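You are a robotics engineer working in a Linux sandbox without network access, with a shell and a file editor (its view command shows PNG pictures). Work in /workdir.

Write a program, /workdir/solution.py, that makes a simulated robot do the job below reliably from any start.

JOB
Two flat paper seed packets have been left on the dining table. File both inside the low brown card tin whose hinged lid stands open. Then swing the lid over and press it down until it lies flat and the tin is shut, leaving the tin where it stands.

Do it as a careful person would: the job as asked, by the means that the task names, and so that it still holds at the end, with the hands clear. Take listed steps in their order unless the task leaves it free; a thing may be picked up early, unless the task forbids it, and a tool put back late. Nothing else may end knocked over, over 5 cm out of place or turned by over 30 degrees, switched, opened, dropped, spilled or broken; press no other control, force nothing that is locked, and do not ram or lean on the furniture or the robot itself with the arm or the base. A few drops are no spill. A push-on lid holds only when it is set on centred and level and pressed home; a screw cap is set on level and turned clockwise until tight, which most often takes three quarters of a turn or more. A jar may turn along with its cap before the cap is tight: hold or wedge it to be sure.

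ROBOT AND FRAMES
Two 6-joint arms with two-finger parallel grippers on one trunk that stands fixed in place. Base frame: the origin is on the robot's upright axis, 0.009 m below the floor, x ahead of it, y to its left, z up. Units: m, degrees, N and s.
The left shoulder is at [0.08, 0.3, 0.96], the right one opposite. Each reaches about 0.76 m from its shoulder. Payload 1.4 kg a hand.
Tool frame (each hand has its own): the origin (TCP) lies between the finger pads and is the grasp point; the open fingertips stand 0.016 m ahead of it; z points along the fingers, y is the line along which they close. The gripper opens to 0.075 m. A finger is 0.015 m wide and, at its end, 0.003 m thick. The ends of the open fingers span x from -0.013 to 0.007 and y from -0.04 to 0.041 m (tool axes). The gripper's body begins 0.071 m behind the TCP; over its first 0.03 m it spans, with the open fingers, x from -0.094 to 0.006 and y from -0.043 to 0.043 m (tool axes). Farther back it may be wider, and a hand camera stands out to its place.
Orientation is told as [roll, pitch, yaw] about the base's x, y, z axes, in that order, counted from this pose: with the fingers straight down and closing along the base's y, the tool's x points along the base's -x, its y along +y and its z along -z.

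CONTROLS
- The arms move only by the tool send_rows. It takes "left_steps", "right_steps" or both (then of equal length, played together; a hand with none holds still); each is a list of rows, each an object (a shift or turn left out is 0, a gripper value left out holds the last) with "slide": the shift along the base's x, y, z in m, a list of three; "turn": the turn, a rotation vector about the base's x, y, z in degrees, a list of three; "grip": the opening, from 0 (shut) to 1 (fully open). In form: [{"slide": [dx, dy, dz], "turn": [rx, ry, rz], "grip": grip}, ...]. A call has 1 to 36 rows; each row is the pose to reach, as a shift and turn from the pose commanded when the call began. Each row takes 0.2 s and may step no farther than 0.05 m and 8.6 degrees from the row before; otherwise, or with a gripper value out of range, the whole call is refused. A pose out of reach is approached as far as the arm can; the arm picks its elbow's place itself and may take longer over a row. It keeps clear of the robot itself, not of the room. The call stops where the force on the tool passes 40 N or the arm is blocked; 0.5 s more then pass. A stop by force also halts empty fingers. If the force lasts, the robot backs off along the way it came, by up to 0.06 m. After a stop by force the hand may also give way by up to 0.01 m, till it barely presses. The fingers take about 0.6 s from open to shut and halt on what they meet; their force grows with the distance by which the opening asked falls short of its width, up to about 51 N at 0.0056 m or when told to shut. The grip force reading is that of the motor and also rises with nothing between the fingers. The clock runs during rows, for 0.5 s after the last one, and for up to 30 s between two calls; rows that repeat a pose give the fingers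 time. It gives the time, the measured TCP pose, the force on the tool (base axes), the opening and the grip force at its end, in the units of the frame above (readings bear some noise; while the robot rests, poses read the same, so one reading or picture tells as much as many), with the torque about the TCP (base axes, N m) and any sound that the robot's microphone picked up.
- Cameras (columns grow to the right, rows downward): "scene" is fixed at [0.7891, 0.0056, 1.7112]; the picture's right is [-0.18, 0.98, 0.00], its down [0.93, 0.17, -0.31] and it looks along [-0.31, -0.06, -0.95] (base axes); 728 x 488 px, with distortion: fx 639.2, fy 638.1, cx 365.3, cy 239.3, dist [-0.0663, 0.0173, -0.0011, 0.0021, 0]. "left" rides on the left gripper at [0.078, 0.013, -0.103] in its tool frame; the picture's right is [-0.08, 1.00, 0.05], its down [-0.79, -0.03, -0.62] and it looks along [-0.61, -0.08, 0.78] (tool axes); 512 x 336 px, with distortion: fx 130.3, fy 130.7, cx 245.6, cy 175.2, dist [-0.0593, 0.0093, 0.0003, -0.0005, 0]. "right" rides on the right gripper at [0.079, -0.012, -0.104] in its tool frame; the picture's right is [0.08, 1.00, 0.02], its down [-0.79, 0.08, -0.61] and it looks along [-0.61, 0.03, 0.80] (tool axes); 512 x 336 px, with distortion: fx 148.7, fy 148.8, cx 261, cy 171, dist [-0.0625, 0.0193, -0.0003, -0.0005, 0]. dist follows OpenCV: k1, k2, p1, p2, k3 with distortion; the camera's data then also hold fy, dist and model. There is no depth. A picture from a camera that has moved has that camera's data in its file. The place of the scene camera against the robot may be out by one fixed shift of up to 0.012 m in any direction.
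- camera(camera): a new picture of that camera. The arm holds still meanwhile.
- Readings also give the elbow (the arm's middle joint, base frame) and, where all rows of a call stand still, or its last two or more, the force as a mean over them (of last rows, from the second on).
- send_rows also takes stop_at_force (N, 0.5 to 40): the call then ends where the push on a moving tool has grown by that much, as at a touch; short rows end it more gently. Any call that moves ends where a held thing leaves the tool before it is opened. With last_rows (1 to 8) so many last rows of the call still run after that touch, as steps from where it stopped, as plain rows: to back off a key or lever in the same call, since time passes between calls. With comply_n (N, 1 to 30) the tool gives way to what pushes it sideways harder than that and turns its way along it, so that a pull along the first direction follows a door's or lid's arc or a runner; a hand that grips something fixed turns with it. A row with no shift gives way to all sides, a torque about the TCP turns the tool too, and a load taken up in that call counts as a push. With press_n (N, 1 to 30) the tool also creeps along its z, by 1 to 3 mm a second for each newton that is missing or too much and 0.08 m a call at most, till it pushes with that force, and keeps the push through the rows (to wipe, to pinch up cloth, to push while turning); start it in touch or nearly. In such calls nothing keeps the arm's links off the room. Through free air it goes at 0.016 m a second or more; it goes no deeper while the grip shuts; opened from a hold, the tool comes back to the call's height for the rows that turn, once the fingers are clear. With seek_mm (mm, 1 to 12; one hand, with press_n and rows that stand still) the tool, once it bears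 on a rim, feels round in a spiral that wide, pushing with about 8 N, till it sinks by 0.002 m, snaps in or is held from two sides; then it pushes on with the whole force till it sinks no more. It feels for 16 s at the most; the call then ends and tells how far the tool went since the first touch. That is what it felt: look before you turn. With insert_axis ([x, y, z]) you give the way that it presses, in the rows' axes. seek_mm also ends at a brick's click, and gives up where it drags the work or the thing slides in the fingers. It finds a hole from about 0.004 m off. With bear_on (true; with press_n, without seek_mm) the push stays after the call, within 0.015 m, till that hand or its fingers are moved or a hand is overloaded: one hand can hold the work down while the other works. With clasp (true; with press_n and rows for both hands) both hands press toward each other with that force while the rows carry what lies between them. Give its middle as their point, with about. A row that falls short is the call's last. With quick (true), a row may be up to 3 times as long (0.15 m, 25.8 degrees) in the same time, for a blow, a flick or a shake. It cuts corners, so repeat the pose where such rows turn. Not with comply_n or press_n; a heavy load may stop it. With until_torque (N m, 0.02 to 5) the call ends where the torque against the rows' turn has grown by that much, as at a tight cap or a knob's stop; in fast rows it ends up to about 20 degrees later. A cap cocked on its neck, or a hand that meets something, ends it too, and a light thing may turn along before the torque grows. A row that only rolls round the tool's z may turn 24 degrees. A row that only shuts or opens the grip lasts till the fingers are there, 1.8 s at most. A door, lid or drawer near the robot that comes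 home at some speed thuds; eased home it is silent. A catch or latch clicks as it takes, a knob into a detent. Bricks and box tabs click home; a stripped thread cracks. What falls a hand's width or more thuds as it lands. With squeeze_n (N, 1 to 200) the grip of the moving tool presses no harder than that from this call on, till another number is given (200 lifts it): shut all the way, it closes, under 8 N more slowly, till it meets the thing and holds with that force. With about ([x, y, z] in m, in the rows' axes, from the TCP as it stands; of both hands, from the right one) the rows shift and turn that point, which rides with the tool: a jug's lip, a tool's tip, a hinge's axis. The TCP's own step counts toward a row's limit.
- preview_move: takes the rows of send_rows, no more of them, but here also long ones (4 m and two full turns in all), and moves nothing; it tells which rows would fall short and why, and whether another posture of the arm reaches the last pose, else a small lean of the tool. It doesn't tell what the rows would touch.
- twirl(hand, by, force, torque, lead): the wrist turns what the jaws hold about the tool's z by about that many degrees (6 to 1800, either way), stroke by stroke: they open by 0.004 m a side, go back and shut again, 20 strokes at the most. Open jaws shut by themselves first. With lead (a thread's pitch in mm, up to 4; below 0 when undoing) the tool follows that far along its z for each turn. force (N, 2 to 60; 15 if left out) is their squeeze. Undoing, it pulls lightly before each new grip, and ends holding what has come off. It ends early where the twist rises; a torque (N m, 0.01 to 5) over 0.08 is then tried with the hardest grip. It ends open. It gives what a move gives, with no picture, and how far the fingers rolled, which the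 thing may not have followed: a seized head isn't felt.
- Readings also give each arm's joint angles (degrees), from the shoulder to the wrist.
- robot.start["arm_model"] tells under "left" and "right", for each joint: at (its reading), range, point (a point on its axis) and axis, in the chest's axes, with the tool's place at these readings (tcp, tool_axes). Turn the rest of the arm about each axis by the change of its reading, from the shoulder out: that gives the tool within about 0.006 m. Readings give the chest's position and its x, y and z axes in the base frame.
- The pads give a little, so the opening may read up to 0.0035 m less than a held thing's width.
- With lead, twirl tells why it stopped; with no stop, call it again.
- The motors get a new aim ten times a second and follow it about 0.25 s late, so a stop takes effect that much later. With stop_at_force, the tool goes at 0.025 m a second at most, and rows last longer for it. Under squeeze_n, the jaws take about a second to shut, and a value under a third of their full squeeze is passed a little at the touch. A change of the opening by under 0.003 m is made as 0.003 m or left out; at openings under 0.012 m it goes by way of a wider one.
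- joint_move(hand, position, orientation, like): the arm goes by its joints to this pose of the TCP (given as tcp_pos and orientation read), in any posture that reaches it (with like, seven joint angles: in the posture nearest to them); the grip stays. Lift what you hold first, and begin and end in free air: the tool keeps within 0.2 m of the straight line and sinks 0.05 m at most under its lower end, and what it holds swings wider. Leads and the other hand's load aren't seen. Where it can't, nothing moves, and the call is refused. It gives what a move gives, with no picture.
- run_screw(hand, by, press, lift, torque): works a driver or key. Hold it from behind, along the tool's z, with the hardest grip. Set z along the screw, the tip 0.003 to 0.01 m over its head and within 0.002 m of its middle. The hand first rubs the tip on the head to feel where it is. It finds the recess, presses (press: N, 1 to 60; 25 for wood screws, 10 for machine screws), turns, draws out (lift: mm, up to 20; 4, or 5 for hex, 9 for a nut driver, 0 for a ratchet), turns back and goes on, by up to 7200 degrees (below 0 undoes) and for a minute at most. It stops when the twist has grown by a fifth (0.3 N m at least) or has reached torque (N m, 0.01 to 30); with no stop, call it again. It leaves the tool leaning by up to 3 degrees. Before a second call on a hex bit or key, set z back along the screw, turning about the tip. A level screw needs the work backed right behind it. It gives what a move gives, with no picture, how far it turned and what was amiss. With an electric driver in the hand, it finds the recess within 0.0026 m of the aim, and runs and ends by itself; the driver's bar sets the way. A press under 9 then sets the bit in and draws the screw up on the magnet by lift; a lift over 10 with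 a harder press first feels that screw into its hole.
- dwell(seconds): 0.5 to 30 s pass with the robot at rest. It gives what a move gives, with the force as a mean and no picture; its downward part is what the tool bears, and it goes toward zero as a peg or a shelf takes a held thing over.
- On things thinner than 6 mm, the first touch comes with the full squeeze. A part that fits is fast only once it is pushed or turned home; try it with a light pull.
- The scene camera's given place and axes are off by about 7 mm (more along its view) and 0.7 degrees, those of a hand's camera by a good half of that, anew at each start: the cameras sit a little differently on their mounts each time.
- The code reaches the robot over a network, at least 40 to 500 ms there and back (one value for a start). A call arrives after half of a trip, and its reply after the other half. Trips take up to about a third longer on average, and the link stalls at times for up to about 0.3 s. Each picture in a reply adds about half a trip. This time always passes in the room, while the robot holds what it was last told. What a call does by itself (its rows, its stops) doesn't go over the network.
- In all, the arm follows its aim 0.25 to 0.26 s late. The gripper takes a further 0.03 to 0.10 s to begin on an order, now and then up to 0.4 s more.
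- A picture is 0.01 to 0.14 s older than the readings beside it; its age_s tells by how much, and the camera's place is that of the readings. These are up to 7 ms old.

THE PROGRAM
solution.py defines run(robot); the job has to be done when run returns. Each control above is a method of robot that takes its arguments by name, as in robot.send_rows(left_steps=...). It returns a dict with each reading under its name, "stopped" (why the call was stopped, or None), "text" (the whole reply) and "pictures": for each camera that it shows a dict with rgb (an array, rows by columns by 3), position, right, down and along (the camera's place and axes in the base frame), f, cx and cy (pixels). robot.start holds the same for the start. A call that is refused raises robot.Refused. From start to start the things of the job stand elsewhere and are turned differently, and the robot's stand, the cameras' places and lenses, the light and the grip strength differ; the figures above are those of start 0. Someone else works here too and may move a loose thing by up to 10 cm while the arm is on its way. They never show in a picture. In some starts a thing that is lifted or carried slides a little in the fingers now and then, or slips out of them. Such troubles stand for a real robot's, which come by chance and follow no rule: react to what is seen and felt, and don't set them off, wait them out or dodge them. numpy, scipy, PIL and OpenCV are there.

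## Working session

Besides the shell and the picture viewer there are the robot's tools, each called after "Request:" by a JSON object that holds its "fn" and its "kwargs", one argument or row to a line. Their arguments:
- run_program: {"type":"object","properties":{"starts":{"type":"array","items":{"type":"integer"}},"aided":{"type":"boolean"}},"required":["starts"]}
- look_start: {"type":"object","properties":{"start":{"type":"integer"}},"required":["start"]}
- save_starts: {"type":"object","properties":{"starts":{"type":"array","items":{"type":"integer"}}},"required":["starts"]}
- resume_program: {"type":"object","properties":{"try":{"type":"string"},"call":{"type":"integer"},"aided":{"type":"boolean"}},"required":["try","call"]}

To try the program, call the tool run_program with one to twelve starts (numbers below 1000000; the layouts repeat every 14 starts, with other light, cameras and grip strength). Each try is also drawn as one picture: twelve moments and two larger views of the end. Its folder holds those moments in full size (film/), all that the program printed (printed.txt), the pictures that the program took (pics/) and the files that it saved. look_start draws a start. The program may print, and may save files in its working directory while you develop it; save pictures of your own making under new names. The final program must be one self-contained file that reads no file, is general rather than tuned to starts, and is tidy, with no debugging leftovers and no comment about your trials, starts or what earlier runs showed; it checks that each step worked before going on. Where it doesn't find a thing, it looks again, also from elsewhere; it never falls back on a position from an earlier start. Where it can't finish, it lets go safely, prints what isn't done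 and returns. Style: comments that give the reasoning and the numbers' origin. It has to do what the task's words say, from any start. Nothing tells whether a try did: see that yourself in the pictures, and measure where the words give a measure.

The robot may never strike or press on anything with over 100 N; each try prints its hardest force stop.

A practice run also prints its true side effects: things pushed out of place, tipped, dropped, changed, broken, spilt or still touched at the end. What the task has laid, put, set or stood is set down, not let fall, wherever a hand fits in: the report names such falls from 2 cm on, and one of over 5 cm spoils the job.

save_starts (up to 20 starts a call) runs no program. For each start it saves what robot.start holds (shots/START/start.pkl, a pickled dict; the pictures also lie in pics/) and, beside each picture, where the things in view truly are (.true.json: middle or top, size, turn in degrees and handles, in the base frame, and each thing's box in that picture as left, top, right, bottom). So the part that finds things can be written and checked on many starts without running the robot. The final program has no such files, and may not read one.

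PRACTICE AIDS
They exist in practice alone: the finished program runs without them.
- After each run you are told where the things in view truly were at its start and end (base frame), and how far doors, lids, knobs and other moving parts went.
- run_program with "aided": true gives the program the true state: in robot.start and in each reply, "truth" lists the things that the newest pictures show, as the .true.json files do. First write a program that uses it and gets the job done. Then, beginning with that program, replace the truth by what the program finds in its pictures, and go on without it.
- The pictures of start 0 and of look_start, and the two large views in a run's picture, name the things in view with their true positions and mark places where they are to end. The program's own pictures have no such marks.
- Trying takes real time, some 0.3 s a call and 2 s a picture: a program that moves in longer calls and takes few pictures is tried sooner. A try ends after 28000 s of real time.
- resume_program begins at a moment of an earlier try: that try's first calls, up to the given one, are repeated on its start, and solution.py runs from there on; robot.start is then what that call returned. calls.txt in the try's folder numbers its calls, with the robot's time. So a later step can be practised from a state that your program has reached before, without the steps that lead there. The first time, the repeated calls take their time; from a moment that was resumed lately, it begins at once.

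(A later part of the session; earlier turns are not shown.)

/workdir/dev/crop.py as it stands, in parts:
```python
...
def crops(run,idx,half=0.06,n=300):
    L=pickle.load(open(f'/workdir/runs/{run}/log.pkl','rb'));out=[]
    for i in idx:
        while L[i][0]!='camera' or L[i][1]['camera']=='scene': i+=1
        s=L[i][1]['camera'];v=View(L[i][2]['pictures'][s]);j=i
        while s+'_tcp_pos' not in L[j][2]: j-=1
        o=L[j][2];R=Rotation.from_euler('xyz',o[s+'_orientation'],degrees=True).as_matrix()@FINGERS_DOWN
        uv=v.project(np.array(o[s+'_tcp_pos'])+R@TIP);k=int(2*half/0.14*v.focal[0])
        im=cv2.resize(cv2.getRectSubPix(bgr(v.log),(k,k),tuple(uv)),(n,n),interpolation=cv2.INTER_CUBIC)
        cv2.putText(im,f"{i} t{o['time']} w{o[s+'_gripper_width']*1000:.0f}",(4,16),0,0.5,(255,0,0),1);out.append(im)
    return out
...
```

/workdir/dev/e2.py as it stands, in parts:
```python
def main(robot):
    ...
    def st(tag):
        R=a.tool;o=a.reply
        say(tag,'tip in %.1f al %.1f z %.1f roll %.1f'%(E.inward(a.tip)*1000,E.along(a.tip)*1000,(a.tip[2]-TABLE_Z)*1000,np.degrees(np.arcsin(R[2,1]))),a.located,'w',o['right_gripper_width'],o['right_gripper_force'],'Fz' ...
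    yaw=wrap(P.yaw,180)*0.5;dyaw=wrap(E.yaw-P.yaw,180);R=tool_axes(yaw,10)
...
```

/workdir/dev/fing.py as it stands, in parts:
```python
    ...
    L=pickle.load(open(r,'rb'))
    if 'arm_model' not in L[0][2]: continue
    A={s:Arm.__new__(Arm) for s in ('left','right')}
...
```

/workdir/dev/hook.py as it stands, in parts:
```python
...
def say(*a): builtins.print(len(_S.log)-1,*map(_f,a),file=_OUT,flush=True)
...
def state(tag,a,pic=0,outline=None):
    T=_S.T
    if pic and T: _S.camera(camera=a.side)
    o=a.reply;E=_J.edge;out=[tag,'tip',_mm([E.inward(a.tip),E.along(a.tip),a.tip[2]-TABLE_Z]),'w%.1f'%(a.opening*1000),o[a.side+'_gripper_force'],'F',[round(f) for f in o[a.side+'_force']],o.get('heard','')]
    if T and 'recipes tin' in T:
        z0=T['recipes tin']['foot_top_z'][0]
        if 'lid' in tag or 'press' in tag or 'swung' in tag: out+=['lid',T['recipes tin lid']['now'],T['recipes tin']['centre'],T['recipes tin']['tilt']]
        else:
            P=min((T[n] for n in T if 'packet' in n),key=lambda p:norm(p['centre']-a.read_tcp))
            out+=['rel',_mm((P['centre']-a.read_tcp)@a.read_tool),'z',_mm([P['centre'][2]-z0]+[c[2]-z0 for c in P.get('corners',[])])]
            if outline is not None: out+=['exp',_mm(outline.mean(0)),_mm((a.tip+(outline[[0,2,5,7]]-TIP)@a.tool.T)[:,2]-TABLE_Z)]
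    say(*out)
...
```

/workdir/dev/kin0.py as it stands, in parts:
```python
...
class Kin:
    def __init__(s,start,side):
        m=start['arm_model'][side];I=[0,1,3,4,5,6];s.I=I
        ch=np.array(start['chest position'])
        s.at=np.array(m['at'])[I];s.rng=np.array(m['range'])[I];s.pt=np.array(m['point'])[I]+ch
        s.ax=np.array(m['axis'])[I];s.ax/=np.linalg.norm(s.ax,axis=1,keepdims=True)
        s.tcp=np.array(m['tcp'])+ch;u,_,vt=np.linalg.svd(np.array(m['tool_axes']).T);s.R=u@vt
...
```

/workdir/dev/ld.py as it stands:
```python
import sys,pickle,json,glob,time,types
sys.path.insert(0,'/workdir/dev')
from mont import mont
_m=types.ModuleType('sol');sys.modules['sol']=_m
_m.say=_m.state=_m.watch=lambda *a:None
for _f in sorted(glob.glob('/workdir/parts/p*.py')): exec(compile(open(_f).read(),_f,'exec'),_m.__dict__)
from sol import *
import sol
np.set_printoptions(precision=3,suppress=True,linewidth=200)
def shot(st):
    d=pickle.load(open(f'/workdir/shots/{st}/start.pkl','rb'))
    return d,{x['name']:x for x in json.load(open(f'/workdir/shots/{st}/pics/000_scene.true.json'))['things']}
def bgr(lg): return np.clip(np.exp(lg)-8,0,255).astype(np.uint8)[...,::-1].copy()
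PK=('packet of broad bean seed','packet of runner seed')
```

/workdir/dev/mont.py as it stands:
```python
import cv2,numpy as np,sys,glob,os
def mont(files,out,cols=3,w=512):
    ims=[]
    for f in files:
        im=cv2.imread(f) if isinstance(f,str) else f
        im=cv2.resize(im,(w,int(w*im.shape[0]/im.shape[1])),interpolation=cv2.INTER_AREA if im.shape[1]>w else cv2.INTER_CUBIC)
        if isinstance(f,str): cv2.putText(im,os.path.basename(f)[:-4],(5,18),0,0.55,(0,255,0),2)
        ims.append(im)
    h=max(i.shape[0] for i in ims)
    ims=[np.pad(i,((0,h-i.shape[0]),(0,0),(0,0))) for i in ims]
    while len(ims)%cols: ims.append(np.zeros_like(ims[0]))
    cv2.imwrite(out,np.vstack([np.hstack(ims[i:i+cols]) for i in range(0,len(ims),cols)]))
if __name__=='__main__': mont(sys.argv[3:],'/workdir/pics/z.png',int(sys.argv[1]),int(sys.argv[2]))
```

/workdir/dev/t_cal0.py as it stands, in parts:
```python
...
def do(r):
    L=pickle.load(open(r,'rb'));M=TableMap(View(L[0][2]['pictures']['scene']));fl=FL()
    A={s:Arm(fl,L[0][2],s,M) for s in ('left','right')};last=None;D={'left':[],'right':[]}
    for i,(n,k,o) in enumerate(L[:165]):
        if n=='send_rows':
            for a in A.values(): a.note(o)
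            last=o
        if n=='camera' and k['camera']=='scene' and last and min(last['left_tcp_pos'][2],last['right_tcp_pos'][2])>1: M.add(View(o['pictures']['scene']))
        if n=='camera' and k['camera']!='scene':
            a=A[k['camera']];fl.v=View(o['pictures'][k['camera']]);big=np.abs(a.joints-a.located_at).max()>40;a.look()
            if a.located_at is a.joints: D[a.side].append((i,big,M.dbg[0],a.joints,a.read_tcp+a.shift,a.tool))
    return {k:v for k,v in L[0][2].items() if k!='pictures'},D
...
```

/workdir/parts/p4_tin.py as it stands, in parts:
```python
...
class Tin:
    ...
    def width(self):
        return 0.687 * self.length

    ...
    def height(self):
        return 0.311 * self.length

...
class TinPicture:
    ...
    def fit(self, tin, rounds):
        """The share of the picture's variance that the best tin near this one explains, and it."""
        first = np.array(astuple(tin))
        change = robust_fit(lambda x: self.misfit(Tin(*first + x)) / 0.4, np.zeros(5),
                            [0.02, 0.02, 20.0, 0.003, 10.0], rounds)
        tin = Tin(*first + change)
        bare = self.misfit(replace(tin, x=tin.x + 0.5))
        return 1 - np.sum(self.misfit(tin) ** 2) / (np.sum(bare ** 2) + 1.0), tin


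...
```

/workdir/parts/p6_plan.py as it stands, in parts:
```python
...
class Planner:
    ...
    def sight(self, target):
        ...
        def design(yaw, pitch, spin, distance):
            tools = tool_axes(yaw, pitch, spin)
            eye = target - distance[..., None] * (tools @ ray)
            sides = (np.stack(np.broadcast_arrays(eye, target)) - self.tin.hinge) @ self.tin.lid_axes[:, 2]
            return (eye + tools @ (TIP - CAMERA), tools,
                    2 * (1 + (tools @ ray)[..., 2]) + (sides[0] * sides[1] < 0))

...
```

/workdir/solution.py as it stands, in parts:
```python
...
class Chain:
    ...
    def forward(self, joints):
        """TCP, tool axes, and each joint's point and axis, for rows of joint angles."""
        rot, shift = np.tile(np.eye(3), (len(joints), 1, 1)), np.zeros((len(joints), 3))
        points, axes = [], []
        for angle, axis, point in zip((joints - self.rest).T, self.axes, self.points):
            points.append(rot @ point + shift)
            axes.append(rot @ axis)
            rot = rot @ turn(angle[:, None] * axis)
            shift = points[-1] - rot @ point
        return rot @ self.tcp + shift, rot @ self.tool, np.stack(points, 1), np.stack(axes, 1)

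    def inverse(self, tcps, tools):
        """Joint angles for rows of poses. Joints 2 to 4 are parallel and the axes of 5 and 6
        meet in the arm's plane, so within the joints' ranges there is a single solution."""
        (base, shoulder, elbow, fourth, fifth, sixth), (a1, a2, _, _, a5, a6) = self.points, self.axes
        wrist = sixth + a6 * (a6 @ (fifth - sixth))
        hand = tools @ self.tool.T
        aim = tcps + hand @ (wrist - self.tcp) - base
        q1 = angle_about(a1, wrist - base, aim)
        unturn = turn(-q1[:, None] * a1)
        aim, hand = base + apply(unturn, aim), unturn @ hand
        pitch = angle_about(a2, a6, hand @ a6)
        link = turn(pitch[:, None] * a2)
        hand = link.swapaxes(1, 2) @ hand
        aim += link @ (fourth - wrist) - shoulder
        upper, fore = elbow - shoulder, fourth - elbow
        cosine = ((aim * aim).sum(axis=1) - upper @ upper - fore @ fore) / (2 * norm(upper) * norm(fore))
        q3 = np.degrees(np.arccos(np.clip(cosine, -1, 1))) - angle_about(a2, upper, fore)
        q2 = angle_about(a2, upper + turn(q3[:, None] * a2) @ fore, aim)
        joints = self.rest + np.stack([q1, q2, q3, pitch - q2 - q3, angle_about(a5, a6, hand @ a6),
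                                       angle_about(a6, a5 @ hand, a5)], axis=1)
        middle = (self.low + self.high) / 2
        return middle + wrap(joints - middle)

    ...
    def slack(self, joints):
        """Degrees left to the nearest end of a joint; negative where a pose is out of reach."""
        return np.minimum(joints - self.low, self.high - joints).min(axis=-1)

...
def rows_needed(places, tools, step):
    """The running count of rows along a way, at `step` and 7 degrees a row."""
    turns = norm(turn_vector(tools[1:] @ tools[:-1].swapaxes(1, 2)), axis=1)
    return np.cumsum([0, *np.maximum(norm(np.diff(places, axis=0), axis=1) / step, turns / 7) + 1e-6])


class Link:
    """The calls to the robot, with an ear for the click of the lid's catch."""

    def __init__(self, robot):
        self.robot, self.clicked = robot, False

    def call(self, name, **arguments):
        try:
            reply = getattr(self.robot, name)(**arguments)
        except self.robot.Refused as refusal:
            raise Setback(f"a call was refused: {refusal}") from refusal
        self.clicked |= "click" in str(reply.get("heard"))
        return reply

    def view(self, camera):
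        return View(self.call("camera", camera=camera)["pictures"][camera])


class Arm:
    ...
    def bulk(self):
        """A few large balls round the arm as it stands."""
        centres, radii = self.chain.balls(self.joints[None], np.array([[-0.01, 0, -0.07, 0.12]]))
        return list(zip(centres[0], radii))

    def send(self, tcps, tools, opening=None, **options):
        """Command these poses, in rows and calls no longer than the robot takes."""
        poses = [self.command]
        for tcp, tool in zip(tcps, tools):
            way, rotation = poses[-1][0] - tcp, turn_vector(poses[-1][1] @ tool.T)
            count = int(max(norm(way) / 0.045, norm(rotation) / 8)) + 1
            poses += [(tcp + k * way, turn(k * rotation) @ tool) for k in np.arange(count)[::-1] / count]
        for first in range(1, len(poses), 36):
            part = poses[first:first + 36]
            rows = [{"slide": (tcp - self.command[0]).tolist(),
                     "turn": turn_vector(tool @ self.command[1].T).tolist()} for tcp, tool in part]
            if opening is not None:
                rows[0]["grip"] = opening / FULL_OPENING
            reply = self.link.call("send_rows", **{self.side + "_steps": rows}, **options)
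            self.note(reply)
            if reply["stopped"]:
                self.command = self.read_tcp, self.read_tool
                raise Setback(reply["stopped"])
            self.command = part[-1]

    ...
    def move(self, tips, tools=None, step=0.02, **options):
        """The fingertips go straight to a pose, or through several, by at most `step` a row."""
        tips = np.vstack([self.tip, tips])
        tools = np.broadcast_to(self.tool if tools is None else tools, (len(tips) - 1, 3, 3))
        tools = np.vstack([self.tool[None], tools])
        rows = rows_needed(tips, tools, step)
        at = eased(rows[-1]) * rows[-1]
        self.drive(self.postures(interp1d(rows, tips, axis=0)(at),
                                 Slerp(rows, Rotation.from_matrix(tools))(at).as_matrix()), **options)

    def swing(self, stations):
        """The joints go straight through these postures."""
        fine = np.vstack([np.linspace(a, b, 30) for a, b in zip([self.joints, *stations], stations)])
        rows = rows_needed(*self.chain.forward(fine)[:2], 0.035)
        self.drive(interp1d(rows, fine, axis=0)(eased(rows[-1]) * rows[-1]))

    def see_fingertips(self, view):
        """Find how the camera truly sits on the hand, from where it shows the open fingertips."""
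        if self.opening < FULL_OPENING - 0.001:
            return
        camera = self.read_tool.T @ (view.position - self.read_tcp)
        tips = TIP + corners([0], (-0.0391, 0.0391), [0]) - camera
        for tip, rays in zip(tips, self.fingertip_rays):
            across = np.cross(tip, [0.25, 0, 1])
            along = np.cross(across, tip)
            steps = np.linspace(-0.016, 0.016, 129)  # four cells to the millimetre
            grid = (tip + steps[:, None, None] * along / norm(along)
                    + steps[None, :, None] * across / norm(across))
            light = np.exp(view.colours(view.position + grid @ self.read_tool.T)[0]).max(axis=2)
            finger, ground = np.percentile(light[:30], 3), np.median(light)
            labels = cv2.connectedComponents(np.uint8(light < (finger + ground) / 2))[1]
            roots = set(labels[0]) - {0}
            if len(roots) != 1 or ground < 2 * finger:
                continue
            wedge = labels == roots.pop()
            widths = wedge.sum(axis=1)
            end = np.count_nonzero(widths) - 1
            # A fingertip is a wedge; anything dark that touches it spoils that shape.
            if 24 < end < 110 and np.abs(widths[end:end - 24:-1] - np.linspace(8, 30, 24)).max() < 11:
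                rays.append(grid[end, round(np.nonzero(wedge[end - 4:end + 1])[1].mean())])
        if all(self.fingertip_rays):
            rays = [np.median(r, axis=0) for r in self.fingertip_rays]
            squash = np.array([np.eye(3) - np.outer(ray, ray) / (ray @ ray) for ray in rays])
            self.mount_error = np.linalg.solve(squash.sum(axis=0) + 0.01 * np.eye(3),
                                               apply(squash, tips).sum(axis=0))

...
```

```bash
cd /workdir && cp -r parts dev/parts_015 && cat > parts/p1_geo.py <<'EOF'
"""File two seed packets in the card tin and shut its lid.

A packet is too thin to be pinched off the table, and squeezing it edge to edge would buckle
it. So one hand slides it until an end juts over the table's edge, and a hand takes that end
by its faces and lays the packet on the tin's floor. Shut fingers then swing the lid over and
press it until its catch clicks.

The arms' readings are off by up to some centimetres at the fingertips. Everything is therefore
worked out in the scene camera's map of the table, and each hand finds itself in that map by
the wood grain that its own camera sees. After every step, and after every setback, the arms
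draw back and the next step is chosen from a new picture.

Units: m, degrees and N.
"""

import copy
from contextlib import suppress
from dataclasses import astuple, dataclass, replace
from functools import partial

import cv2
import numpy as np
from numpy.linalg import norm
from scipy.interpolate import interp1d
from scipy.spatial.transform import Rotation, Slerp

UP = np.array([0.0, 0.0, 1.0])
FINGERS_DOWN = np.diag([-1.0, 1.0, -1.0])  # the tool's axes at roll, pitch and yaw 0
RANDOM = np.random.default_rng(0)

# The map's plane, at a dining table's usual height. The true height drops out, because the
# hands measure their own height over that plane with their cameras.
TABLE_Z = 0.75
PACKET_LENGTH, PACKET_WIDTH, PACKET_THICK = 0.078, 0.052, 0.005  # true to some percent
FULL_OPENING = 0.075
TIP = np.array([0.0055, 0.0, 0.016])     # midway between the fingers' very ends, tool frame
CAMERA = np.array([0.083, 0.0, -0.107])  # about where a hand's camera sits, tool frame


class Setback(Exception):
    """A step did not work; the job takes stock and tries again."""


class DeadEnd(Exception):
    """Trying again will not help."""


# ---------------------------------------------------------------- geometry

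def turn(vector):
    """The rotation matrix of a rotation vector."""
    return Rotation.from_rotvec(np.asarray(vector, float), degrees=True).as_matrix()


def turn_vector(matrix):
    return Rotation.from_matrix(matrix).as_rotvec(degrees=True)


def nearest_rotation(matrix):
    """Readings are rounded, so their axes are made orthonormal again."""
    u, _, vt = np.linalg.svd(np.array(matrix, float))
    return u @ vt


def tool_axes(yaw, pitch, spin):
    """Fingers along a heading and pitched down (90: straight down). At a spin of 0 or 180
    their tips are level with each other, at 90 or -90 one lies over the other."""
    angles = np.stack(np.broadcast_arrays(yaw, pitch - 90, -spin), axis=-1)
    tools = Rotation.from_euler("ZYZ", angles.reshape(-1, 3), degrees=True).as_matrix()
    return tools.reshape(angles.shape + (3,)) @ FINGERS_DOWN


def heading(yaw):
    return np.stack([np.cos(np.radians(yaw)), np.sin(np.radians(yaw)), 0.0 * yaw], axis=-1)


def bearing(vector):
    return np.degrees(np.arctan2(vector[1], vector[0]))


def wrap(angle, period=360.0):
    return (angle + period / 2) % period - period / 2


def apply(matrices, vectors):
    return (matrices @ vectors[..., None])[..., 0]


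def corners(xs, ys, zs):
    return np.array([[x, y, z] for x in xs for y in ys for z in zs])


def box_gap(points, low, high):
    """Distance from a box, negative inside it."""
    out = np.moveaxis(np.maximum(low - points, points - high), -1, 0).copy()
    return norm(np.maximum(out, 0), axis=0) + np.minimum(out.max(axis=0), 0)


def angle_about(axis, start, end):
    """The turn about a unit axis that takes one vector round to the other's side."""
    return np.degrees(np.arctan2(np.cross(start, end) @ axis,
                                 (start * end).sum(axis=-1) - (start @ axis) * (end @ axis)))


def eased(steps):
    """Shares of a way, up to 1, that start and end gently and never advance by over 1/steps."""
    share = np.linspace(0, 1, int(1.5 * steps) + 3)[1:]
    return share * share * (3 - 2 * share)


def robust_fit(residuals, x, spread, rounds=5):
    """Gauss-Newton with Cauchy weights; gives the unknowns and their covariance. Residuals are
    in units of their noise, and `spread` is how far each unknown is expected to lie from zero."""
    prior = 1 / np.asarray(spread) ** 2
    for _ in range(rounds):
        r = residuals(x)
        steps = np.diag(np.asarray(spread) * 1e-3)
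        jac = np.stack([(residuals(x + s) - r) / s.sum() for s in steps], axis=1)
        weight = 1 / (1 + r * r)
        covariance = np.linalg.inv(jac.T @ (weight[:, None] * jac) + np.diag(prior))
        x = x - covariance @ (jac.T @ (weight * r) + prior * x)
    return x, covariance


# ---------------------------------------------------------------- pictures

def blur(image, sigma):
    return cv2.GaussianBlur(image.astype(np.float32), (0, 0), sigma)


def sample(image, uv):
    """Bilinear lookup at an array of pixel places of any shape."""
    flat = uv.reshape(uv.shape[0], -1, 2).astype(np.float32)
    out = cv2.remap(image, flat, None, cv2.INTER_LINEAR, borderMode=cv2.BORDER_REPLICATE)
    return out.reshape(uv.shape[:-1] + image.shape[2:])


def without_specks(mask, size):
    """The parts of a mask that are at least this many cells wide."""
    return cv2.morphologyEx(np.uint8(mask), cv2.MORPH_OPEN, np.ones((size, size)))


def level_grid(centre, half, pitch, yaw=0.0):
    """A level square of points; its rows advance along `yaw`, its columns to the left."""
    steps = np.arange(-round(half / pitch), round(half / pitch) + 1) * pitch
    return (np.asarray(centre) + steps[:, None, None] * heading(yaw)
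            + steps[None, :, None] * heading(yaw + 90))


class View:
    """A picture with its camera. Colours are kept as logarithms, so that exposure
    and colour cast drop out of all differences."""

    def __init__(self, picture):
        self.log = np.log(np.asarray(picture["rgb"], np.float32) + 8)  # 8 tames the noise in black
        self.position = np.array(picture["position"], float)
        self.axes = nearest_rotation([picture[k] for k in ("right", "down", "along")]).T
        self.focal = np.array([picture["f"], picture.get("fy", picture["f"])])
        self.middle = np.array([picture["cx"], picture["cy"]])
        self.distortion = np.array(picture.get("dist", np.zeros(5)), float)
        self.clear = np.zeros(self.log.shape[:2], np.uint8)
        self.clear[2:-2, 2:-2] = 1

    def moved(self, position, rotation):
        other = copy.copy(self)
        other.position, other.axes = position, rotation @ self.axes
        return other

    def project(self, points):
        local = (points - self.position) @ self.axes
        depth = np.maximum(local[..., 2], 1e-3)
        x, y = local[..., 0] / depth, local[..., 1] / depth
        k1, k2, p1, p2, k3 = self.distortion
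        # The bounds keep points from far outside the picture from folding back into it.
        r2 = np.minimum(x * x + y * y, 8.0)
        gain = np.maximum(1 + r2 * (k1 + r2 * (k2 + r2 * k3)), 0.5)
        gain += 2 * np.clip(p1 * y + p2 * x, -0.02, 0.02)
        return np.stack([x * gain + p2 * r2, y * gain + p1 * r2], -1) * self.focal + self.middle

    def hide(self, points):
        """Ignore the part of the picture that the hull of these points covers."""
        cv2.fillConvexPoly(self.clear, cv2.convexHull(np.int32(self.project(points).round())), 0)

    def colours(self, points):
        """The log colours at these points, and whether each is in the picture."""
        uv = self.project(points)
        return sample(self.log, uv), sample(self.clear, uv) > 0
EOF
cat > parts/p2_map.py <<'EOF'


# ---------------------------------------------------------------- the table as a map

GRAIN_PITCH = 0.00125  # a little finer than a pixel of the scene camera


def wood_colour(view):
    """Most of the table in front of the robot is bare."""
    return np.median(view.colours(level_grid([0.55, 0, TABLE_Z], 0.2, 0.005))[0], axis=(0, 1))


def wood_grain(colours, shown, mostly_wood):
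    """The fine pattern of the bare table top in a rectified picture, and where that is."""
    red, green, blue = np.moveaxis(blur(colours, 1), -1, 0)
    grey = colours.mean(axis=2)
    tone = np.dstack([red - blue, red - green, (red + green + blue) / 3])
    sure = shown & mostly_wood & (grey > np.log(70))  # brighter than the black fingers
    if not sure.any():
        return np.zeros_like(grey), np.zeros_like(grey)
    # The bounds take in the wood's own shades, and the arms' shadows on it.
    wood = shown & np.all(np.abs(tone - np.median(tone[sure], axis=0)) < [0.22, 0.11, 0.45], -1)
    wood &= np.abs(blur(grey, 1) - blur(grey, 3)) < 0.09  # outlines are bolder than grain
    wood = cv2.erode(wood.astype(np.float32), np.ones((7, 7)))

    def local_mean(image, sigma):
        return blur(image * wood, sigma) / (blur(wood, sigma) + 1e-6)

    grain = (local_mean(grey, 1) - local_mean(grey, 4)) * wood
    grain /= np.sqrt(local_mean(grain ** 2, 10) + 0.004 ** 2)
    return np.clip(grain, -2.5, 2.5).astype(np.float32), wood


class TableMap:
    """The wood grain as the scene camera sees it. Matching a hand camera's picture to it
    tells where that camera truly is among the things that the scene camera found."""

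    def __init__(self, scene):
        self.grid = level_grid([0.55, 0, TABLE_Z], 0.8, GRAIN_PITCH)
        self.grain = np.zeros(self.grid.shape[:2], np.float32)
        self.wood = np.zeros_like(self.grain)
        self.add(scene)

    def add(self, scene):
        """Fill in what earlier pictures did not show."""
        ahead = (np.abs(self.grid[..., 0] - 0.58) < 0.12) & (np.abs(self.grid[..., 1]) < 0.25)
        grain, wood = wood_grain(*scene.colours(self.grid), ahead)
        self.grain = np.where(self.wood > 0, self.grain, grain)
        self.wood = np.maximum(self.wood, wood)

    def matches(self, view, centre, search):
        """Patches of grain within 0.2 m of a place: where the view puts them, where the map has
        them, and a weight matrix, as a patch is pinned better across the grain than along it."""
        half, k = 160, 20 if search > 10 else 14  # a wide search needs larger patches
        corner = np.round((centre - self.grid[0, 0])[:2] / GRAIN_PITCH).astype(int) - half
        i0, j0 = np.clip(corner, search, len(self.grid) - 2 * half - search - 1)
        area = np.s_[i0:i0 + 2 * half, j0:j0 + 2 * half]
        grid = self.grid[area]
        colours, shown = view.colours(grid)
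        # Grain seen at less than 27 degrees over the table is smeared.
        shown &= norm(grid - view.position, axis=2) < 2.2 * (view.position[2] - TABLE_Z)
        grain, wood = wood_grain(colours, shown, self.wood[area] > 0)

        def around(i, j, n):
            return np.s_[i - n:i + n + 1, j - n:j + n + 1]

        found = []
        for i in range(k, 2 * half - k, 12):
            for j in range(k, 2 * half - k, 12):
                if (wood[around(i, j, k)].mean() < 0.5
                        or self.wood[around(i + i0, j + j0, k)].mean() < 0.3):
                    continue
                fit = cv2.matchTemplate(self.grain[around(i + i0, j + j0, k + search)],
                                        grain[around(i, j, k)], cv2.TM_CCORR_NORMED)
                _, top, _, (b, a) = cv2.minMaxLoc(fit)
                if top < 0.35 or min(a, b) < 1 or max(a, b) >= 2 * search:
                    continue
                e = fit[around(a, b, 1)].astype(float)
                mixed = (e[0, 2] + e[2, 0] - e[2, 2] - e[0, 0]) / 4
                sharpness = np.array([[2 * top - e[2, 1] - e[0, 1], mixed],
                                      [mixed, 2 * top - e[1, 2] - e[1, 0]]])
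                if np.linalg.det(sharpness) < 1e-9:
                    continue
                rest = np.linalg.solve(2 * sharpness, [e[2, 1] - e[0, 1], e[1, 2] - e[1, 0]])
                shift = (np.array([a, b]) - search + rest) * GRAIN_PITCH
                weight = top * np.linalg.cholesky(sharpness / np.trace(sharpness)).T
                found.append((grid[i, j], grid[i, j, :2] + shift, weight))
        return found

    def register(self, placed, x, centre):
        """Fit a picture to the grain round a place. `placed` turns the unknowns x, each in units
        of its doubt, into a view. Gives them with their covariance, or None if nothing fits."""
        def misses(x):
            view = placed(x)
            ways = rays @ view.axes.T
            hits = view.position + ways * (TABLE_Z - view.position[2]) / ways[:, 2:]
            return apply(weights, hits[:, :2] - mapped).ravel() / 0.0004  # a third of a cell

        for search in (36, 6, 3):  # cells: from 45 mm down
            view = placed(x)
            found = self.matches(view, centre, search)
            if len(found) < 10:
                return None
            seen, mapped, weights = map(np.array, zip(*found))
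            if search > 10:  # a wide search also finds chance likenesses
                _, agree = cv2.estimateAffine2D(seen[:, :2] * 1000, mapped * 1000,
                                                ransacReprojThreshold=4.0)
                if agree.sum() < 6:
                    return None
                seen, mapped, weights = (a[agree.ravel() > 0] for a in (seen, mapped, weights))
            rays = (seen - view.position) @ view.axes
            x, covariance = robust_fit(misses, x, np.ones(len(x)), rounds=8)
        good = norm(misses(x).reshape(-1, 2), axis=1) < 1.5
        self.dbg = (int(good.sum()), len(good), round(norm(x), 1))  #D
        return (x, covariance) if good.sum() >= 12 and good.mean() >= 0.7 else None


@dataclass
class Edge:
    """The table's edge that faces the robot."""
    yaw: float       # of the direction that leads from it onto the table
    distance: float  # from the robot's axis
    ends: tuple      # how far it runs to the right (negative) and to the left

    def point(self, along, inward=0.0):
        return (np.multiply.outer(self.distance + inward, heading(self.yaw))
                + np.multiply.outer(along, heading(self.yaw + 90)) + TABLE_Z * UP)

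    def inward(self, points):
        return points @ heading(self.yaw) - self.distance

    def along(self, points):
        return points @ heading(self.yaw + 90)


def find_edge(view, table):
    """The longest straight step from the darker floor up to the table's wood, or None."""
    def steps(yaw, distances, places, gap):
        points = (distances[:, None, None] * heading(yaw) + TABLE_Z * UP
                  + places[None, :, None] * heading(yaw + 90))
        near, far = (view.colours(points + s * heading(yaw))[0].mean(axis=2) for s in (-gap, gap))
        cells = (points + 0.016 * heading(yaw) - table.grid[0, 0])[..., 1::-1] / GRAIN_PITCH
        return np.exp(far) - np.exp(near), far - near, sample(table.wood, cells)

    distances, places = np.arange(0.15, 0.55, 0.003), np.arange(-0.8, 0.8, 0.008)
    lines = []
    for yaw in range(-60, 61):
        _, ratio, wood = steps(yaw, distances, places, 0.006)
        length = (np.clip(ratio, -0.3, 0.3) * wood).sum(axis=1)
        lines.append((length.max(), yaw, distances[length.argmax()]))
    _, yaw, distance = max(lines)

    offsets = np.arange(-0.012, 0.0121, 0.0005)
    rise, ratio, wood = steps(yaw, distance + offsets, places, 0.0015)
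    seen = (ratio.max(axis=0) > 0.12) & (wood[len(offsets) // 2] > 0.5)
    places, offsets = places[seen], offsets[rise.argmax(axis=0)][seen]
    line = np.zeros(2)
    for noise in (0.003, 0.001):
        line, _ = robust_fit(lambda x: (x[0] + x[1] * places - offsets) / noise, line, [0.01, 0.05])
    places = places[np.abs(line[0] + line[1] * places - offsets) < 0.002]
    # Lone hits are chairs and floorboards that happen to cross the line.
    places = places[(np.abs(places - places[:, None]) < 0.05).sum(axis=1) >= 6]
    if len(places) < 25:  # less than 0.2 m of edge
        return None
    return Edge(yaw - np.degrees(line[1]), distance + line[0], (places.min(), places.max()))
EOF
cat > parts/p5_arm.py <<'EOF'


# ---------------------------------------------------------------- an arm

JOINTS = [0, 1, 3, 4, 5, 6]  # the third of the seven readings is fixed at zero
# Each motor acts as a spring (N m a radian) between its aim and its reading, and friction
# stops it short of its aim by about these angles. The angles are refined as the arm moves.
JOINT_STIFFNESS = np.array([80, 80, 80, 10, 10, 10])
FRICTION_LAG = np.array([0.2, 0.8, 0.5, 0.45, 0.3, 0.25])
# An arm's error is a shift against the map and an offset in each joint. The stated errors of
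# the scene camera and of the readings set the first doubt; the stated 2 to 6 degrees lie mostly
# in the wrist. What changes with posture and load is allowed for anew at each picture.
FIRST_DOUBT = np.repeat([0.012, 0.7, 2.5], 3)
FRESH_DOUBT = np.repeat([0.0025, 0.02, 0.6], 3)


class Chain:
    """The kinematics of one arm, for many poses at once. Joint angles are as the motors read."""

    def __init__(self, start, side):
        model, chest = start["arm_model"][side], np.array(start["chest position"])
        self.rest = np.array(model["at"])[JOINTS]
        self.low, self.high = np.array(model["range"], float)[JOINTS].T
        self.points = np.array(model["point"])[JOINTS] + chest
        self.axes = np.array(model["axis"])[JOINTS]
        self.axes /= norm(self.axes, axis=1, keepdims=True)
        self.tcp = np.array(model["tcp"]) + chest
        self.tool = nearest_rotation(model["tool_axes"]).T
        upper, fore = np.diff(self.points[1:4], axis=0)
        straight = self.rest[2] - angle_about(self.axes[2], upper, fore)
        self.low[2] = max(self.low[2], straight + 12)  # a stretched elbow has no hold on the reach

    def corrected(self, error):
        other = copy.copy(self)
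        other.points, other.tcp = self.points + error[:3], self.tcp + error[:3]
        other.rest = self.rest - error[3:]
        return other

    def forward(self, joints):
        """TCP, tool axes, and each joint's point and axis, for rows of joint angles."""
        rot, shift = np.tile(np.eye(3), (len(joints), 1, 1)), np.zeros((len(joints), 3))
        points, axes = [], []
        for angle, axis, point in zip((joints - self.rest).T, self.axes, self.points):
            points.append(rot @ point + shift)
            axes.append(rot @ axis)
            rot = rot @ turn(angle[:, None] * axis)
            shift = points[-1] - rot @ point
        return rot @ self.tcp + shift, rot @ self.tool, np.stack(points, 1), np.stack(axes, 1)

    def levers(self, joints):
        """The fingertips' place, and how far a radian of each joint moves them."""
        tcps, tools, points, axes = self.forward(joints)
        tips = tcps + tools @ TIP
        return tips, np.cross(axes, tips[:, None] - points)

    def inverse(self, tcps, tools):
        """Joint angles for rows of poses. Joints 2 to 4 are parallel and the axes of 5 and 6
        meet in the arm's plane, so within the joints' ranges there is a single solution."""
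        base, shoulder, elbow, fourth, fifth, sixth = self.points
        a1, a2, _, _, a5, a6 = self.axes
        wrist = sixth + a6 * (a6 @ (fifth - sixth))
        hand = tools @ self.tool.T
        aim = tcps + hand @ (wrist - self.tcp) - base
        q1 = angle_about(a1, wrist - base, aim)
        unturn = turn(-q1[:, None] * a1)
        aim, hand = base + apply(unturn, aim), unturn @ hand
        pitch = angle_about(a2, a6, hand @ a6)
        link = turn(pitch[:, None] * a2)
        hand = link.swapaxes(1, 2) @ hand
        aim += link @ (fourth - wrist) - shoulder
        upper, fore = elbow - shoulder, fourth - elbow
        cosine = ((aim * aim).sum(axis=1) - upper @ upper - fore @ fore) / 2
        cosine = np.clip(cosine / norm(upper) / norm(fore), -1, 1)
        q3 = np.degrees(np.arccos(cosine)) - angle_about(a2, upper, fore)
        q2 = angle_about(a2, upper + turn(q3[:, None] * a2) @ fore, aim)
        q5, q6 = angle_about(a5, a6, hand @ a6), angle_about(a6, a5 @ hand, a5)
        joints = self.rest + np.stack([q1, q2, q3, pitch - q2 - q3, q5, q6], axis=1)
        middle = (self.low + self.high) / 2
        return middle + wrap(joints - middle)

    def solve(self, tips, tools):
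        return self.inverse(tips - tools @ TIP, tools)

    def slack(self, joints):
        """Degrees left to the nearest end of a joint; negative where a pose is out of reach.
        Those of a nearly stretched elbow add little reach, so they count half."""
        return np.minimum((joints - self.low) * [1, 1, 0.5, 1, 1, 1], self.high - joints).min(-1)

    def balls(self, joints, hand):
        """The centres and radii of balls that enclose the arm; `hand` has those that ride with
        the tool. The links and wrist motors, strung between the joints, are about 0.09 m thick."""
        tcp, tool, points, _ = self.forward(joints)
        links = interp1d(range(6), points, axis=1)([1.5, 2, 2.25, 2.5, 2.75, 3, 4])
        centres = np.hstack([links, tcp[:, None] + hand[:, :3] @ tool.swapaxes(1, 2)])
        return centres, np.r_[np.full(links.shape[1], 0.046), hand[:, 3]]


def finger_balls(opening, side):
    """A finger as balls in the tool frame, rows of x, y, z, radius. It is a triangle that
    thickens outward from its flat pad; its -x edge slants out to the gripper's full width."""
    return np.array([[x, side * (opening / 2 + 0.001 + 0.008 * t), 0.013 - 0.07 * t,
                      0.003 + 0.014 * t]
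                     for t in (0, 0.15, 0.35, 0.65, 1)
                     for x in (0.003 - 0.027 * t, -0.004 - 0.062 * t)])


def hand_balls(opening):
    """The whole gripper as balls in its tool frame, after its stated extent."""
    balls = [[-0.0445, 0, z, 0.035] for z in (-0.115, -0.15)]  # motor
    balls += [[x, y, -0.085, 0.014] for x in (-0.082, -0.044, -0.006) for y in (-0.03, 0, 0.03)]
    balls += [[*CAMERA, 0.028], [0.04, 0, -0.11, 0.02]]  # camera and its stalk
    for side in (-1, 1):  # the fingers with their carriages
        balls += [[x, side * (opening / 2 + 0.019), -0.077, 0.014] for x in (-0.08, -0.044, -0.01)]
        balls += list(finger_balls(opening, side))
    return np.array(balls)


def rows_needed(places, tools, step):
    """The running count of rows along a way, at `step` and 7 degrees a row."""
    turns = norm(turn_vector(tools[1:] @ tools[:-1].swapaxes(1, 2)), axis=1)
    shifts = norm(np.diff(places, axis=0), axis=1)
    return np.cumsum([0, *np.maximum(shifts / step, turns / 7) + 1e-6])


class Link:
    """The calls to the robot, with an ear for the click of the lid's catch."""

    def __init__(self, robot):
        self.robot, self.clicked = robot, False

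    def call(self, name, **arguments):
        try:
            reply = getattr(self.robot, name)(**arguments)
        except self.robot.Refused as refusal:
            raise Setback(f"a call was refused: {refusal}") from refusal
        self.clicked |= "click" in str(reply.get("heard"))
        return reply

    def view(self, camera):
        return View(self.call("camera", camera=camera)["pictures"][camera])


class Arm:
    """One arm. `motors` is its chain as the readings have it, `chain` as it is in the map."""

    def __init__(self, link, start, side, table):
        self.link, self.side, self.table = link, side, table
        self.motors = self.chain = Chain(start, side)
        self.error, self.doubt, self.located = np.zeros(9), np.diag(FIRST_DOUBT ** 2), False
        self.lags = np.array([-FRICTION_LAG, FRICTION_LAG])
        self.fingertip_rays, self.mount_error = ([], []), np.zeros(3)
        self.note(start)
        self.command = self.read_tcp, self.read_tool
        self.locate(View(start["pictures"][side]))

    def note(self, reply):
        self.reply = reply  #D
        angles = reply[self.side + "_orientation"]
        self.read_tool = Rotation.from_euler("xyz", angles, degrees=True).as_matrix() @ FINGERS_DOWN
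        self.read_tcp = np.array(reply[self.side + "_tcp_pos"])
        self.joints = self.joints_for(self.read_tcp, self.read_tool)
        self.opening = reply[self.side + "_gripper_width"]
        self.squeeze = reply[self.side + "_gripper_force"]

    def joints_for(self, tcp, tool):
        return self.motors.inverse(tcp[None], tool[None])[0]

    @property
    def tool(self):
        return self.chain.forward(self.joints[None])[1][0]

    @property
    def tip(self):
        return self.chain.levers(self.joints[None])[0][0]

    @property
    def holds_packet(self):
        """The pads give by some 3 mm, so a packet reads about 2 mm. Empty jaws either
        meet, or halt just short of it without any force."""
        return 0.0005 < self.opening < PACKET_THICK + 0.002 and self.squeeze > 2

    def bulk(self):
        """A few large balls round the arm as it stands."""
        centres, radii = self.chain.balls(self.joints[None], np.array([[-0.01, 0, -0.07, 0.12]]))
        return list(zip(centres[0], radii))

    # ------------------------------------------------------------ moving

    def send(self, tcps, tools, opening=None, **options):
        """Command these poses, in rows and calls no longer than the robot takes."""
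        poses = [self.command]
        for tcp, tool in zip(tcps, tools):
            way, rotation = poses[-1][0] - tcp, turn_vector(poses[-1][1] @ tool.T)
            count = int(max(norm(way) / 0.045, norm(rotation) / 8)) + 1
            poses += [(tcp + k * way, turn(k * rotation) @ tool)
                      for k in np.arange(count)[::-1] / count]
        for first in range(1, len(poses), 36):
            part = poses[first:first + 36]
            rows = [{"slide": (tcp - self.command[0]).tolist(),
                     "turn": turn_vector(tool @ self.command[1].T).tolist()} for tcp, tool in part]
            if opening is not None:
                rows[0]["grip"] = opening / FULL_OPENING
            reply = self.link.call("send_rows", **{self.side + "_steps": rows}, **options)
            self.note(reply)
            if reply["stopped"]:
                self.command = self.read_tcp, self.read_tool
                raise Setback(reply["stopped"])
            self.command = part[-1]

    def grip(self, opening, force=200):
        """Move the jaws alone; a force of 200 leaves them their full strength and speed."""
        self.send([self.command[0]], [self.command[1]], opening, squeeze_n=force)

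    def postures(self, tips, tools):
        """Joint angles for poses in the map. At a joint's end the tool's angle yields, not its
        place: damped Newton steps with the other joints bring the fingertips back."""
        low, high = self.chain.low + 1.5, self.chain.high - 1.5
        joints = np.clip(self.chain.solve(tips, tools), low, high)
        for _ in range(8):
            reached, levers = self.chain.levers(joints)
            levers *= ((joints > low) & (joints < high))[..., None]
            steps = levers @ np.linalg.inv(levers.swapaxes(1, 2) @ levers + 0.03 ** 2 * np.eye(3))
            joints = np.clip(joints + np.degrees(apply(steps, tips - reached)), low, high)
        yielded = turn_vector(self.chain.forward(joints)[1] @ tools.swapaxes(1, 2))
        if np.abs(tips - reached).max() > 0.01 or np.abs(yielded).max() > 15:
            raise Setback("a pose is out of reach")
        return joints

    def drive(self, joints, push=None, **options):
        """Go through these postures. Each joint is aimed past its place by its friction lag,
        and by the wind-up with which the fingertips then exert the force `push`."""
        lag = np.clip(self.joints_for(*self.command) - self.joints, *self.lags)
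        aims = []
        for step, joint in zip(np.diff(joints, axis=0, prepend=self.joints[None]), joints):
            lag = np.clip(lag + 8 * step, *self.lags)  # it changes sides soon after a reversal
            aims.append(joint + lag)
        if push is not None:
            aims = aims + np.degrees(self.chain.levers(joints)[1] @ push / JOINT_STIFFNESS)
        aims = np.clip(aims, self.chain.low, self.chain.high)
        self.send(*self.motors.forward(aims)[:2], **options)
        if push is None:  # in free air, what is still missing is lag that was misjudged
            surprise = np.clip(joints[-1] - self.joints, -0.6, 0.6)
            driven = lag == self.lags
            self.lags += surprise * (0.8 * driven + 0.5 * driven[::-1])
            self.lags[1] = np.maximum(self.lags[1], self.lags[0] + 0.1)

    def move(self, tips, tools=None, step=0.02, **options):
        """The fingertips go straight to a pose, or through several, by at most `step` a row."""
        tips = np.vstack([self.tip, tips])
        tools = np.broadcast_to(self.tool if tools is None else tools, (len(tips) - 1, 3, 3))
        tools = np.vstack([self.tool[None], tools])
        rows = rows_needed(tips, tools, step)
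        at = eased(rows[-1]) * rows[-1]
        tools = Slerp(rows, Rotation.from_matrix(tools))(at).as_matrix()
        self.drive(self.postures(interp1d(rows, tips, axis=0)(at), tools), **options)

    def swing(self, stations):
        """The joints go straight through these postures."""
        legs = zip([self.joints, *stations], stations)
        fine = np.vstack([np.linspace(start, end, 30) for start, end in legs])
        rows = rows_needed(*self.chain.forward(fine)[:2], 0.035)
        self.drive(interp1d(rows, fine, axis=0)(eased(rows[-1]) * rows[-1]))

    # ------------------------------------------------------------ looking

    def see_fingertips(self, view):
        """Find how the camera truly sits on the hand, from where it shows the open fingertips."""
        if self.opening < FULL_OPENING - 0.001:
            return
        camera = self.read_tool.T @ (view.position - self.read_tcp)
        tips = TIP + corners([0], (-1, 1), [0]) * (FULL_OPENING + 0.003) / 2 - camera
        for tip, rays in zip(tips, self.fingertip_rays):
            across = np.cross(tip, [0.25, 0, 1])
            along = np.cross(across, tip)
            steps = np.linspace(-0.016, 0.016, 129)  # four cells to the millimetre
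            grid = (tip + steps[:, None, None] * along / norm(along)
                    + steps[None, :, None] * across / norm(across))
            light = np.exp(view.colours(view.position + grid @ self.read_tool.T)[0]).max(axis=2)
            finger, ground = np.percentile(light[:30], 3), np.median(light)
            labels = cv2.connectedComponents(np.uint8(light < (finger + ground) / 2))[1]
            roots = set(labels[0]) - {0}
            if len(roots) != 1 or ground < 2 * finger:
                continue
            wedge = labels == roots.pop()
            widths = wedge.sum(axis=1)
            end = np.count_nonzero(widths) - 1
            # A fingertip is a wedge; anything dark that touches it spoils that shape.
            taper = np.linspace(8, 30, 24)
            if 24 < end < 110 and np.abs(widths[end:end - 24:-1] - taper).max() < 11:
                rays.append(grid[end, round(np.nonzero(wedge[end - 4:end + 1])[1].mean())])
        if all(self.fingertip_rays):  # the shift of the camera that puts each tip on its ray
            rays = [np.median(r, axis=0) for r in self.fingertip_rays]
            squash = np.array([np.eye(3) - np.outer(ray, ray) / (ray @ ray) for ray in rays])
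            self.mount_error = np.linalg.solve(squash.sum(axis=0) + 0.01 * np.eye(3),
                                               apply(squash, tips).sum(axis=0))

    def locate(self, view):
        """Refine the arm's error by a picture from its hand, as a Kalman filter does, and give
        that picture at its place in the map. With too little wood in it, the error is kept."""
        self.see_fingertips(view)
        view.position += self.read_tool @ self.mount_error
        for side in (-1, 1):
            balls = finger_balls(self.opening, side)[:, None]
            cube = corners((-1, 1), (-0.8 * side, 1.1 * side), (-1, 1))
            hull = (balls[..., :3] + balls[..., 3:] * cube).reshape(-1, 3)
            view.hide(self.read_tcp + hull @ self.read_tool.T)
        root = np.linalg.cholesky(self.doubt + np.diag(FRESH_DOUBT ** 2))

        def placed(x):
            chain = self.motors.corrected(self.error + root @ x)
            (tcp,), (tool,) = chain.forward(self.joints[None])[:2]
            twist = tool @ self.read_tool.T
            return view.moved(tcp + twist @ (view.position - self.read_tcp), twist)

        # The first error may be too large for one search, so that also starts from random ones.
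        for guess in (np.zeros(9), *RANDOM.normal(size=(0 if self.located else 10, 9))):
            self.table.dbg = None  #D
            if fit := self.table.register(placed, guess, (view.position + self.tip) / 2):
                _tip = self.tip  #D
                self.error, self.doubt = self.error + root @ fit[0], root @ fit[1] @ root.T
                self.chain, self.located = self.motors.corrected(self.error), True
                if norm(self.tip - _tip) > 0.005 or self.table.dbg[0] < 30: say('  look', self.side, self.table.dbg, all(self.fingertip_rays), (self.tip - _tip) * 1000, self.error[:3] * 1000, self.error[3:])  #D
                break
        else: say('  look', self.side, 'FAILED', self.table.dbg)  #D
        return placed(np.zeros(9))

    def look(self):
        return self.locate(self.link.view(self.side))
EOF
cd dev && cat > t_sh.py <<'EOF'
from ld import *
# replay the looks of a run
class FL:
    def view(s,c): return s.v
def do(r):
    out=['== '+r];I=[0]
    sol.say=lambda *a:out.append('%d '%I[0]+' '.join(str(x.round(1) if isinstance(x,np.ndarray) else x) for x in a[1:]))
    L=pickle.load(open(f'/workdir/runs/{r}/log.pkl','rb'));M=TableMap(View(L[0][2]['pictures']['scene']));fl=FL()
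    A={s:Arm(fl,L[0][2],s,M) for s in ('left','right')};last=None;Z=[]
    for i,(n,k,o) in enumerate(L[:140]):
        I[0]=i
        if n=='send_rows':
            for a in A.values(): a.note(o)
            last=o
        if n=='camera' and k['camera']=='scene' and min(last['left_tcp_pos'][2],last['right_tcp_pos'][2])>1: M.add(View(o['pictures']['scene']))
        if n=='camera' and k['camera']!='scene':
            a=A[k['camera']];fl.v=View(o['pictures'][k['camera']]);a.look()
            if M.dbg: Z.append(M.dbg[2])
    return '\n'.join(out)+'\n z '+str(np.percentile(Z,[50,90,100]))
from multiprocessing import Pool
with Pool(2) as p: print('\n'.join(p.map(do,sys.argv[1:])))
EOF
sed -i 's/change = robust_fit(/change, _ = robust_fit(/' ../parts/p4_tin.py; time python t_sh.py 015_start2 015_start7 015_start1 015_start10 | sed 's/np.float64//'
```

```text
== 015_start2
0 left (153, 155, (1.8)) False [-9.7 -3.1  3.3] [-14.6  -5.6   2.1] [ 0.3 -0.4 -0.2 -1.   0.5 -2.4]
0 right (83, 83, (3.0)) True [ -6.1 -23.9   2.3] [  6.8 -10.6   2.3] [-0.6  0.3  0.3  4.6  1.1  4.9]
5 left (219, 222, (2.8)) True [ 2.9  2.1 -5.8] [-12.2  -6.2  -4. ] [ 0.1 -0.1 -0.7 -0.5  1.2 -2.3]
30 right (154, 154, (4.4)) True [  0.4   0.6 -14.3] [11.1 -9.9 -5.2] [-0.4  1.1 -0.6  6.1  0.7  4.6]
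36 right (19, 19, (0.5)) True [ 0.2  1.1 -0.6] [ 12.4 -11.3  -7.3] [-0.3  1.  -0.5  6.1  0.4  4.6]
40 right (24, 27, (2.7)) True [-0.7 -0.1  4.5] [  8.4 -11.7  -5.1] [-0.2  0.9 -0.4  5.   0.2  4.9]
43 right (22, 22, (1.2)) True [ 2.2 -1.3  1.5] [  9.6 -13.8  -4.9] [-0.2  0.9 -0.4  4.6  0.2  4.7]
45 right (17, 18, (1.2)) True [ 2.1 -2.6 -0.6] [ 12.2 -15.7  -4.7] [-0.2  0.9 -0.4  4.9  0.2  4.4]
55 right (223, 231, (3.0)) True [ 0.7 -3.1  6.3] [ 11.1 -16.3   0.1] [-0.1  0.8 -0.5  5.1  1.2  5.4]
78 left (117, 117, (4.3)) True [ 7.4  0.4 -9.6] [-11.5 -14.2  -5.9] [-0.6  0.1 -0.9  1.4  1.3 -3.6]
84 left (22, 22, (0.9)) True [ 0.4  0.5 -2.3] [-11.8 -11.8  -6.8] [-0.6  0.2 -0.9  1.6  1.2 -3.9]
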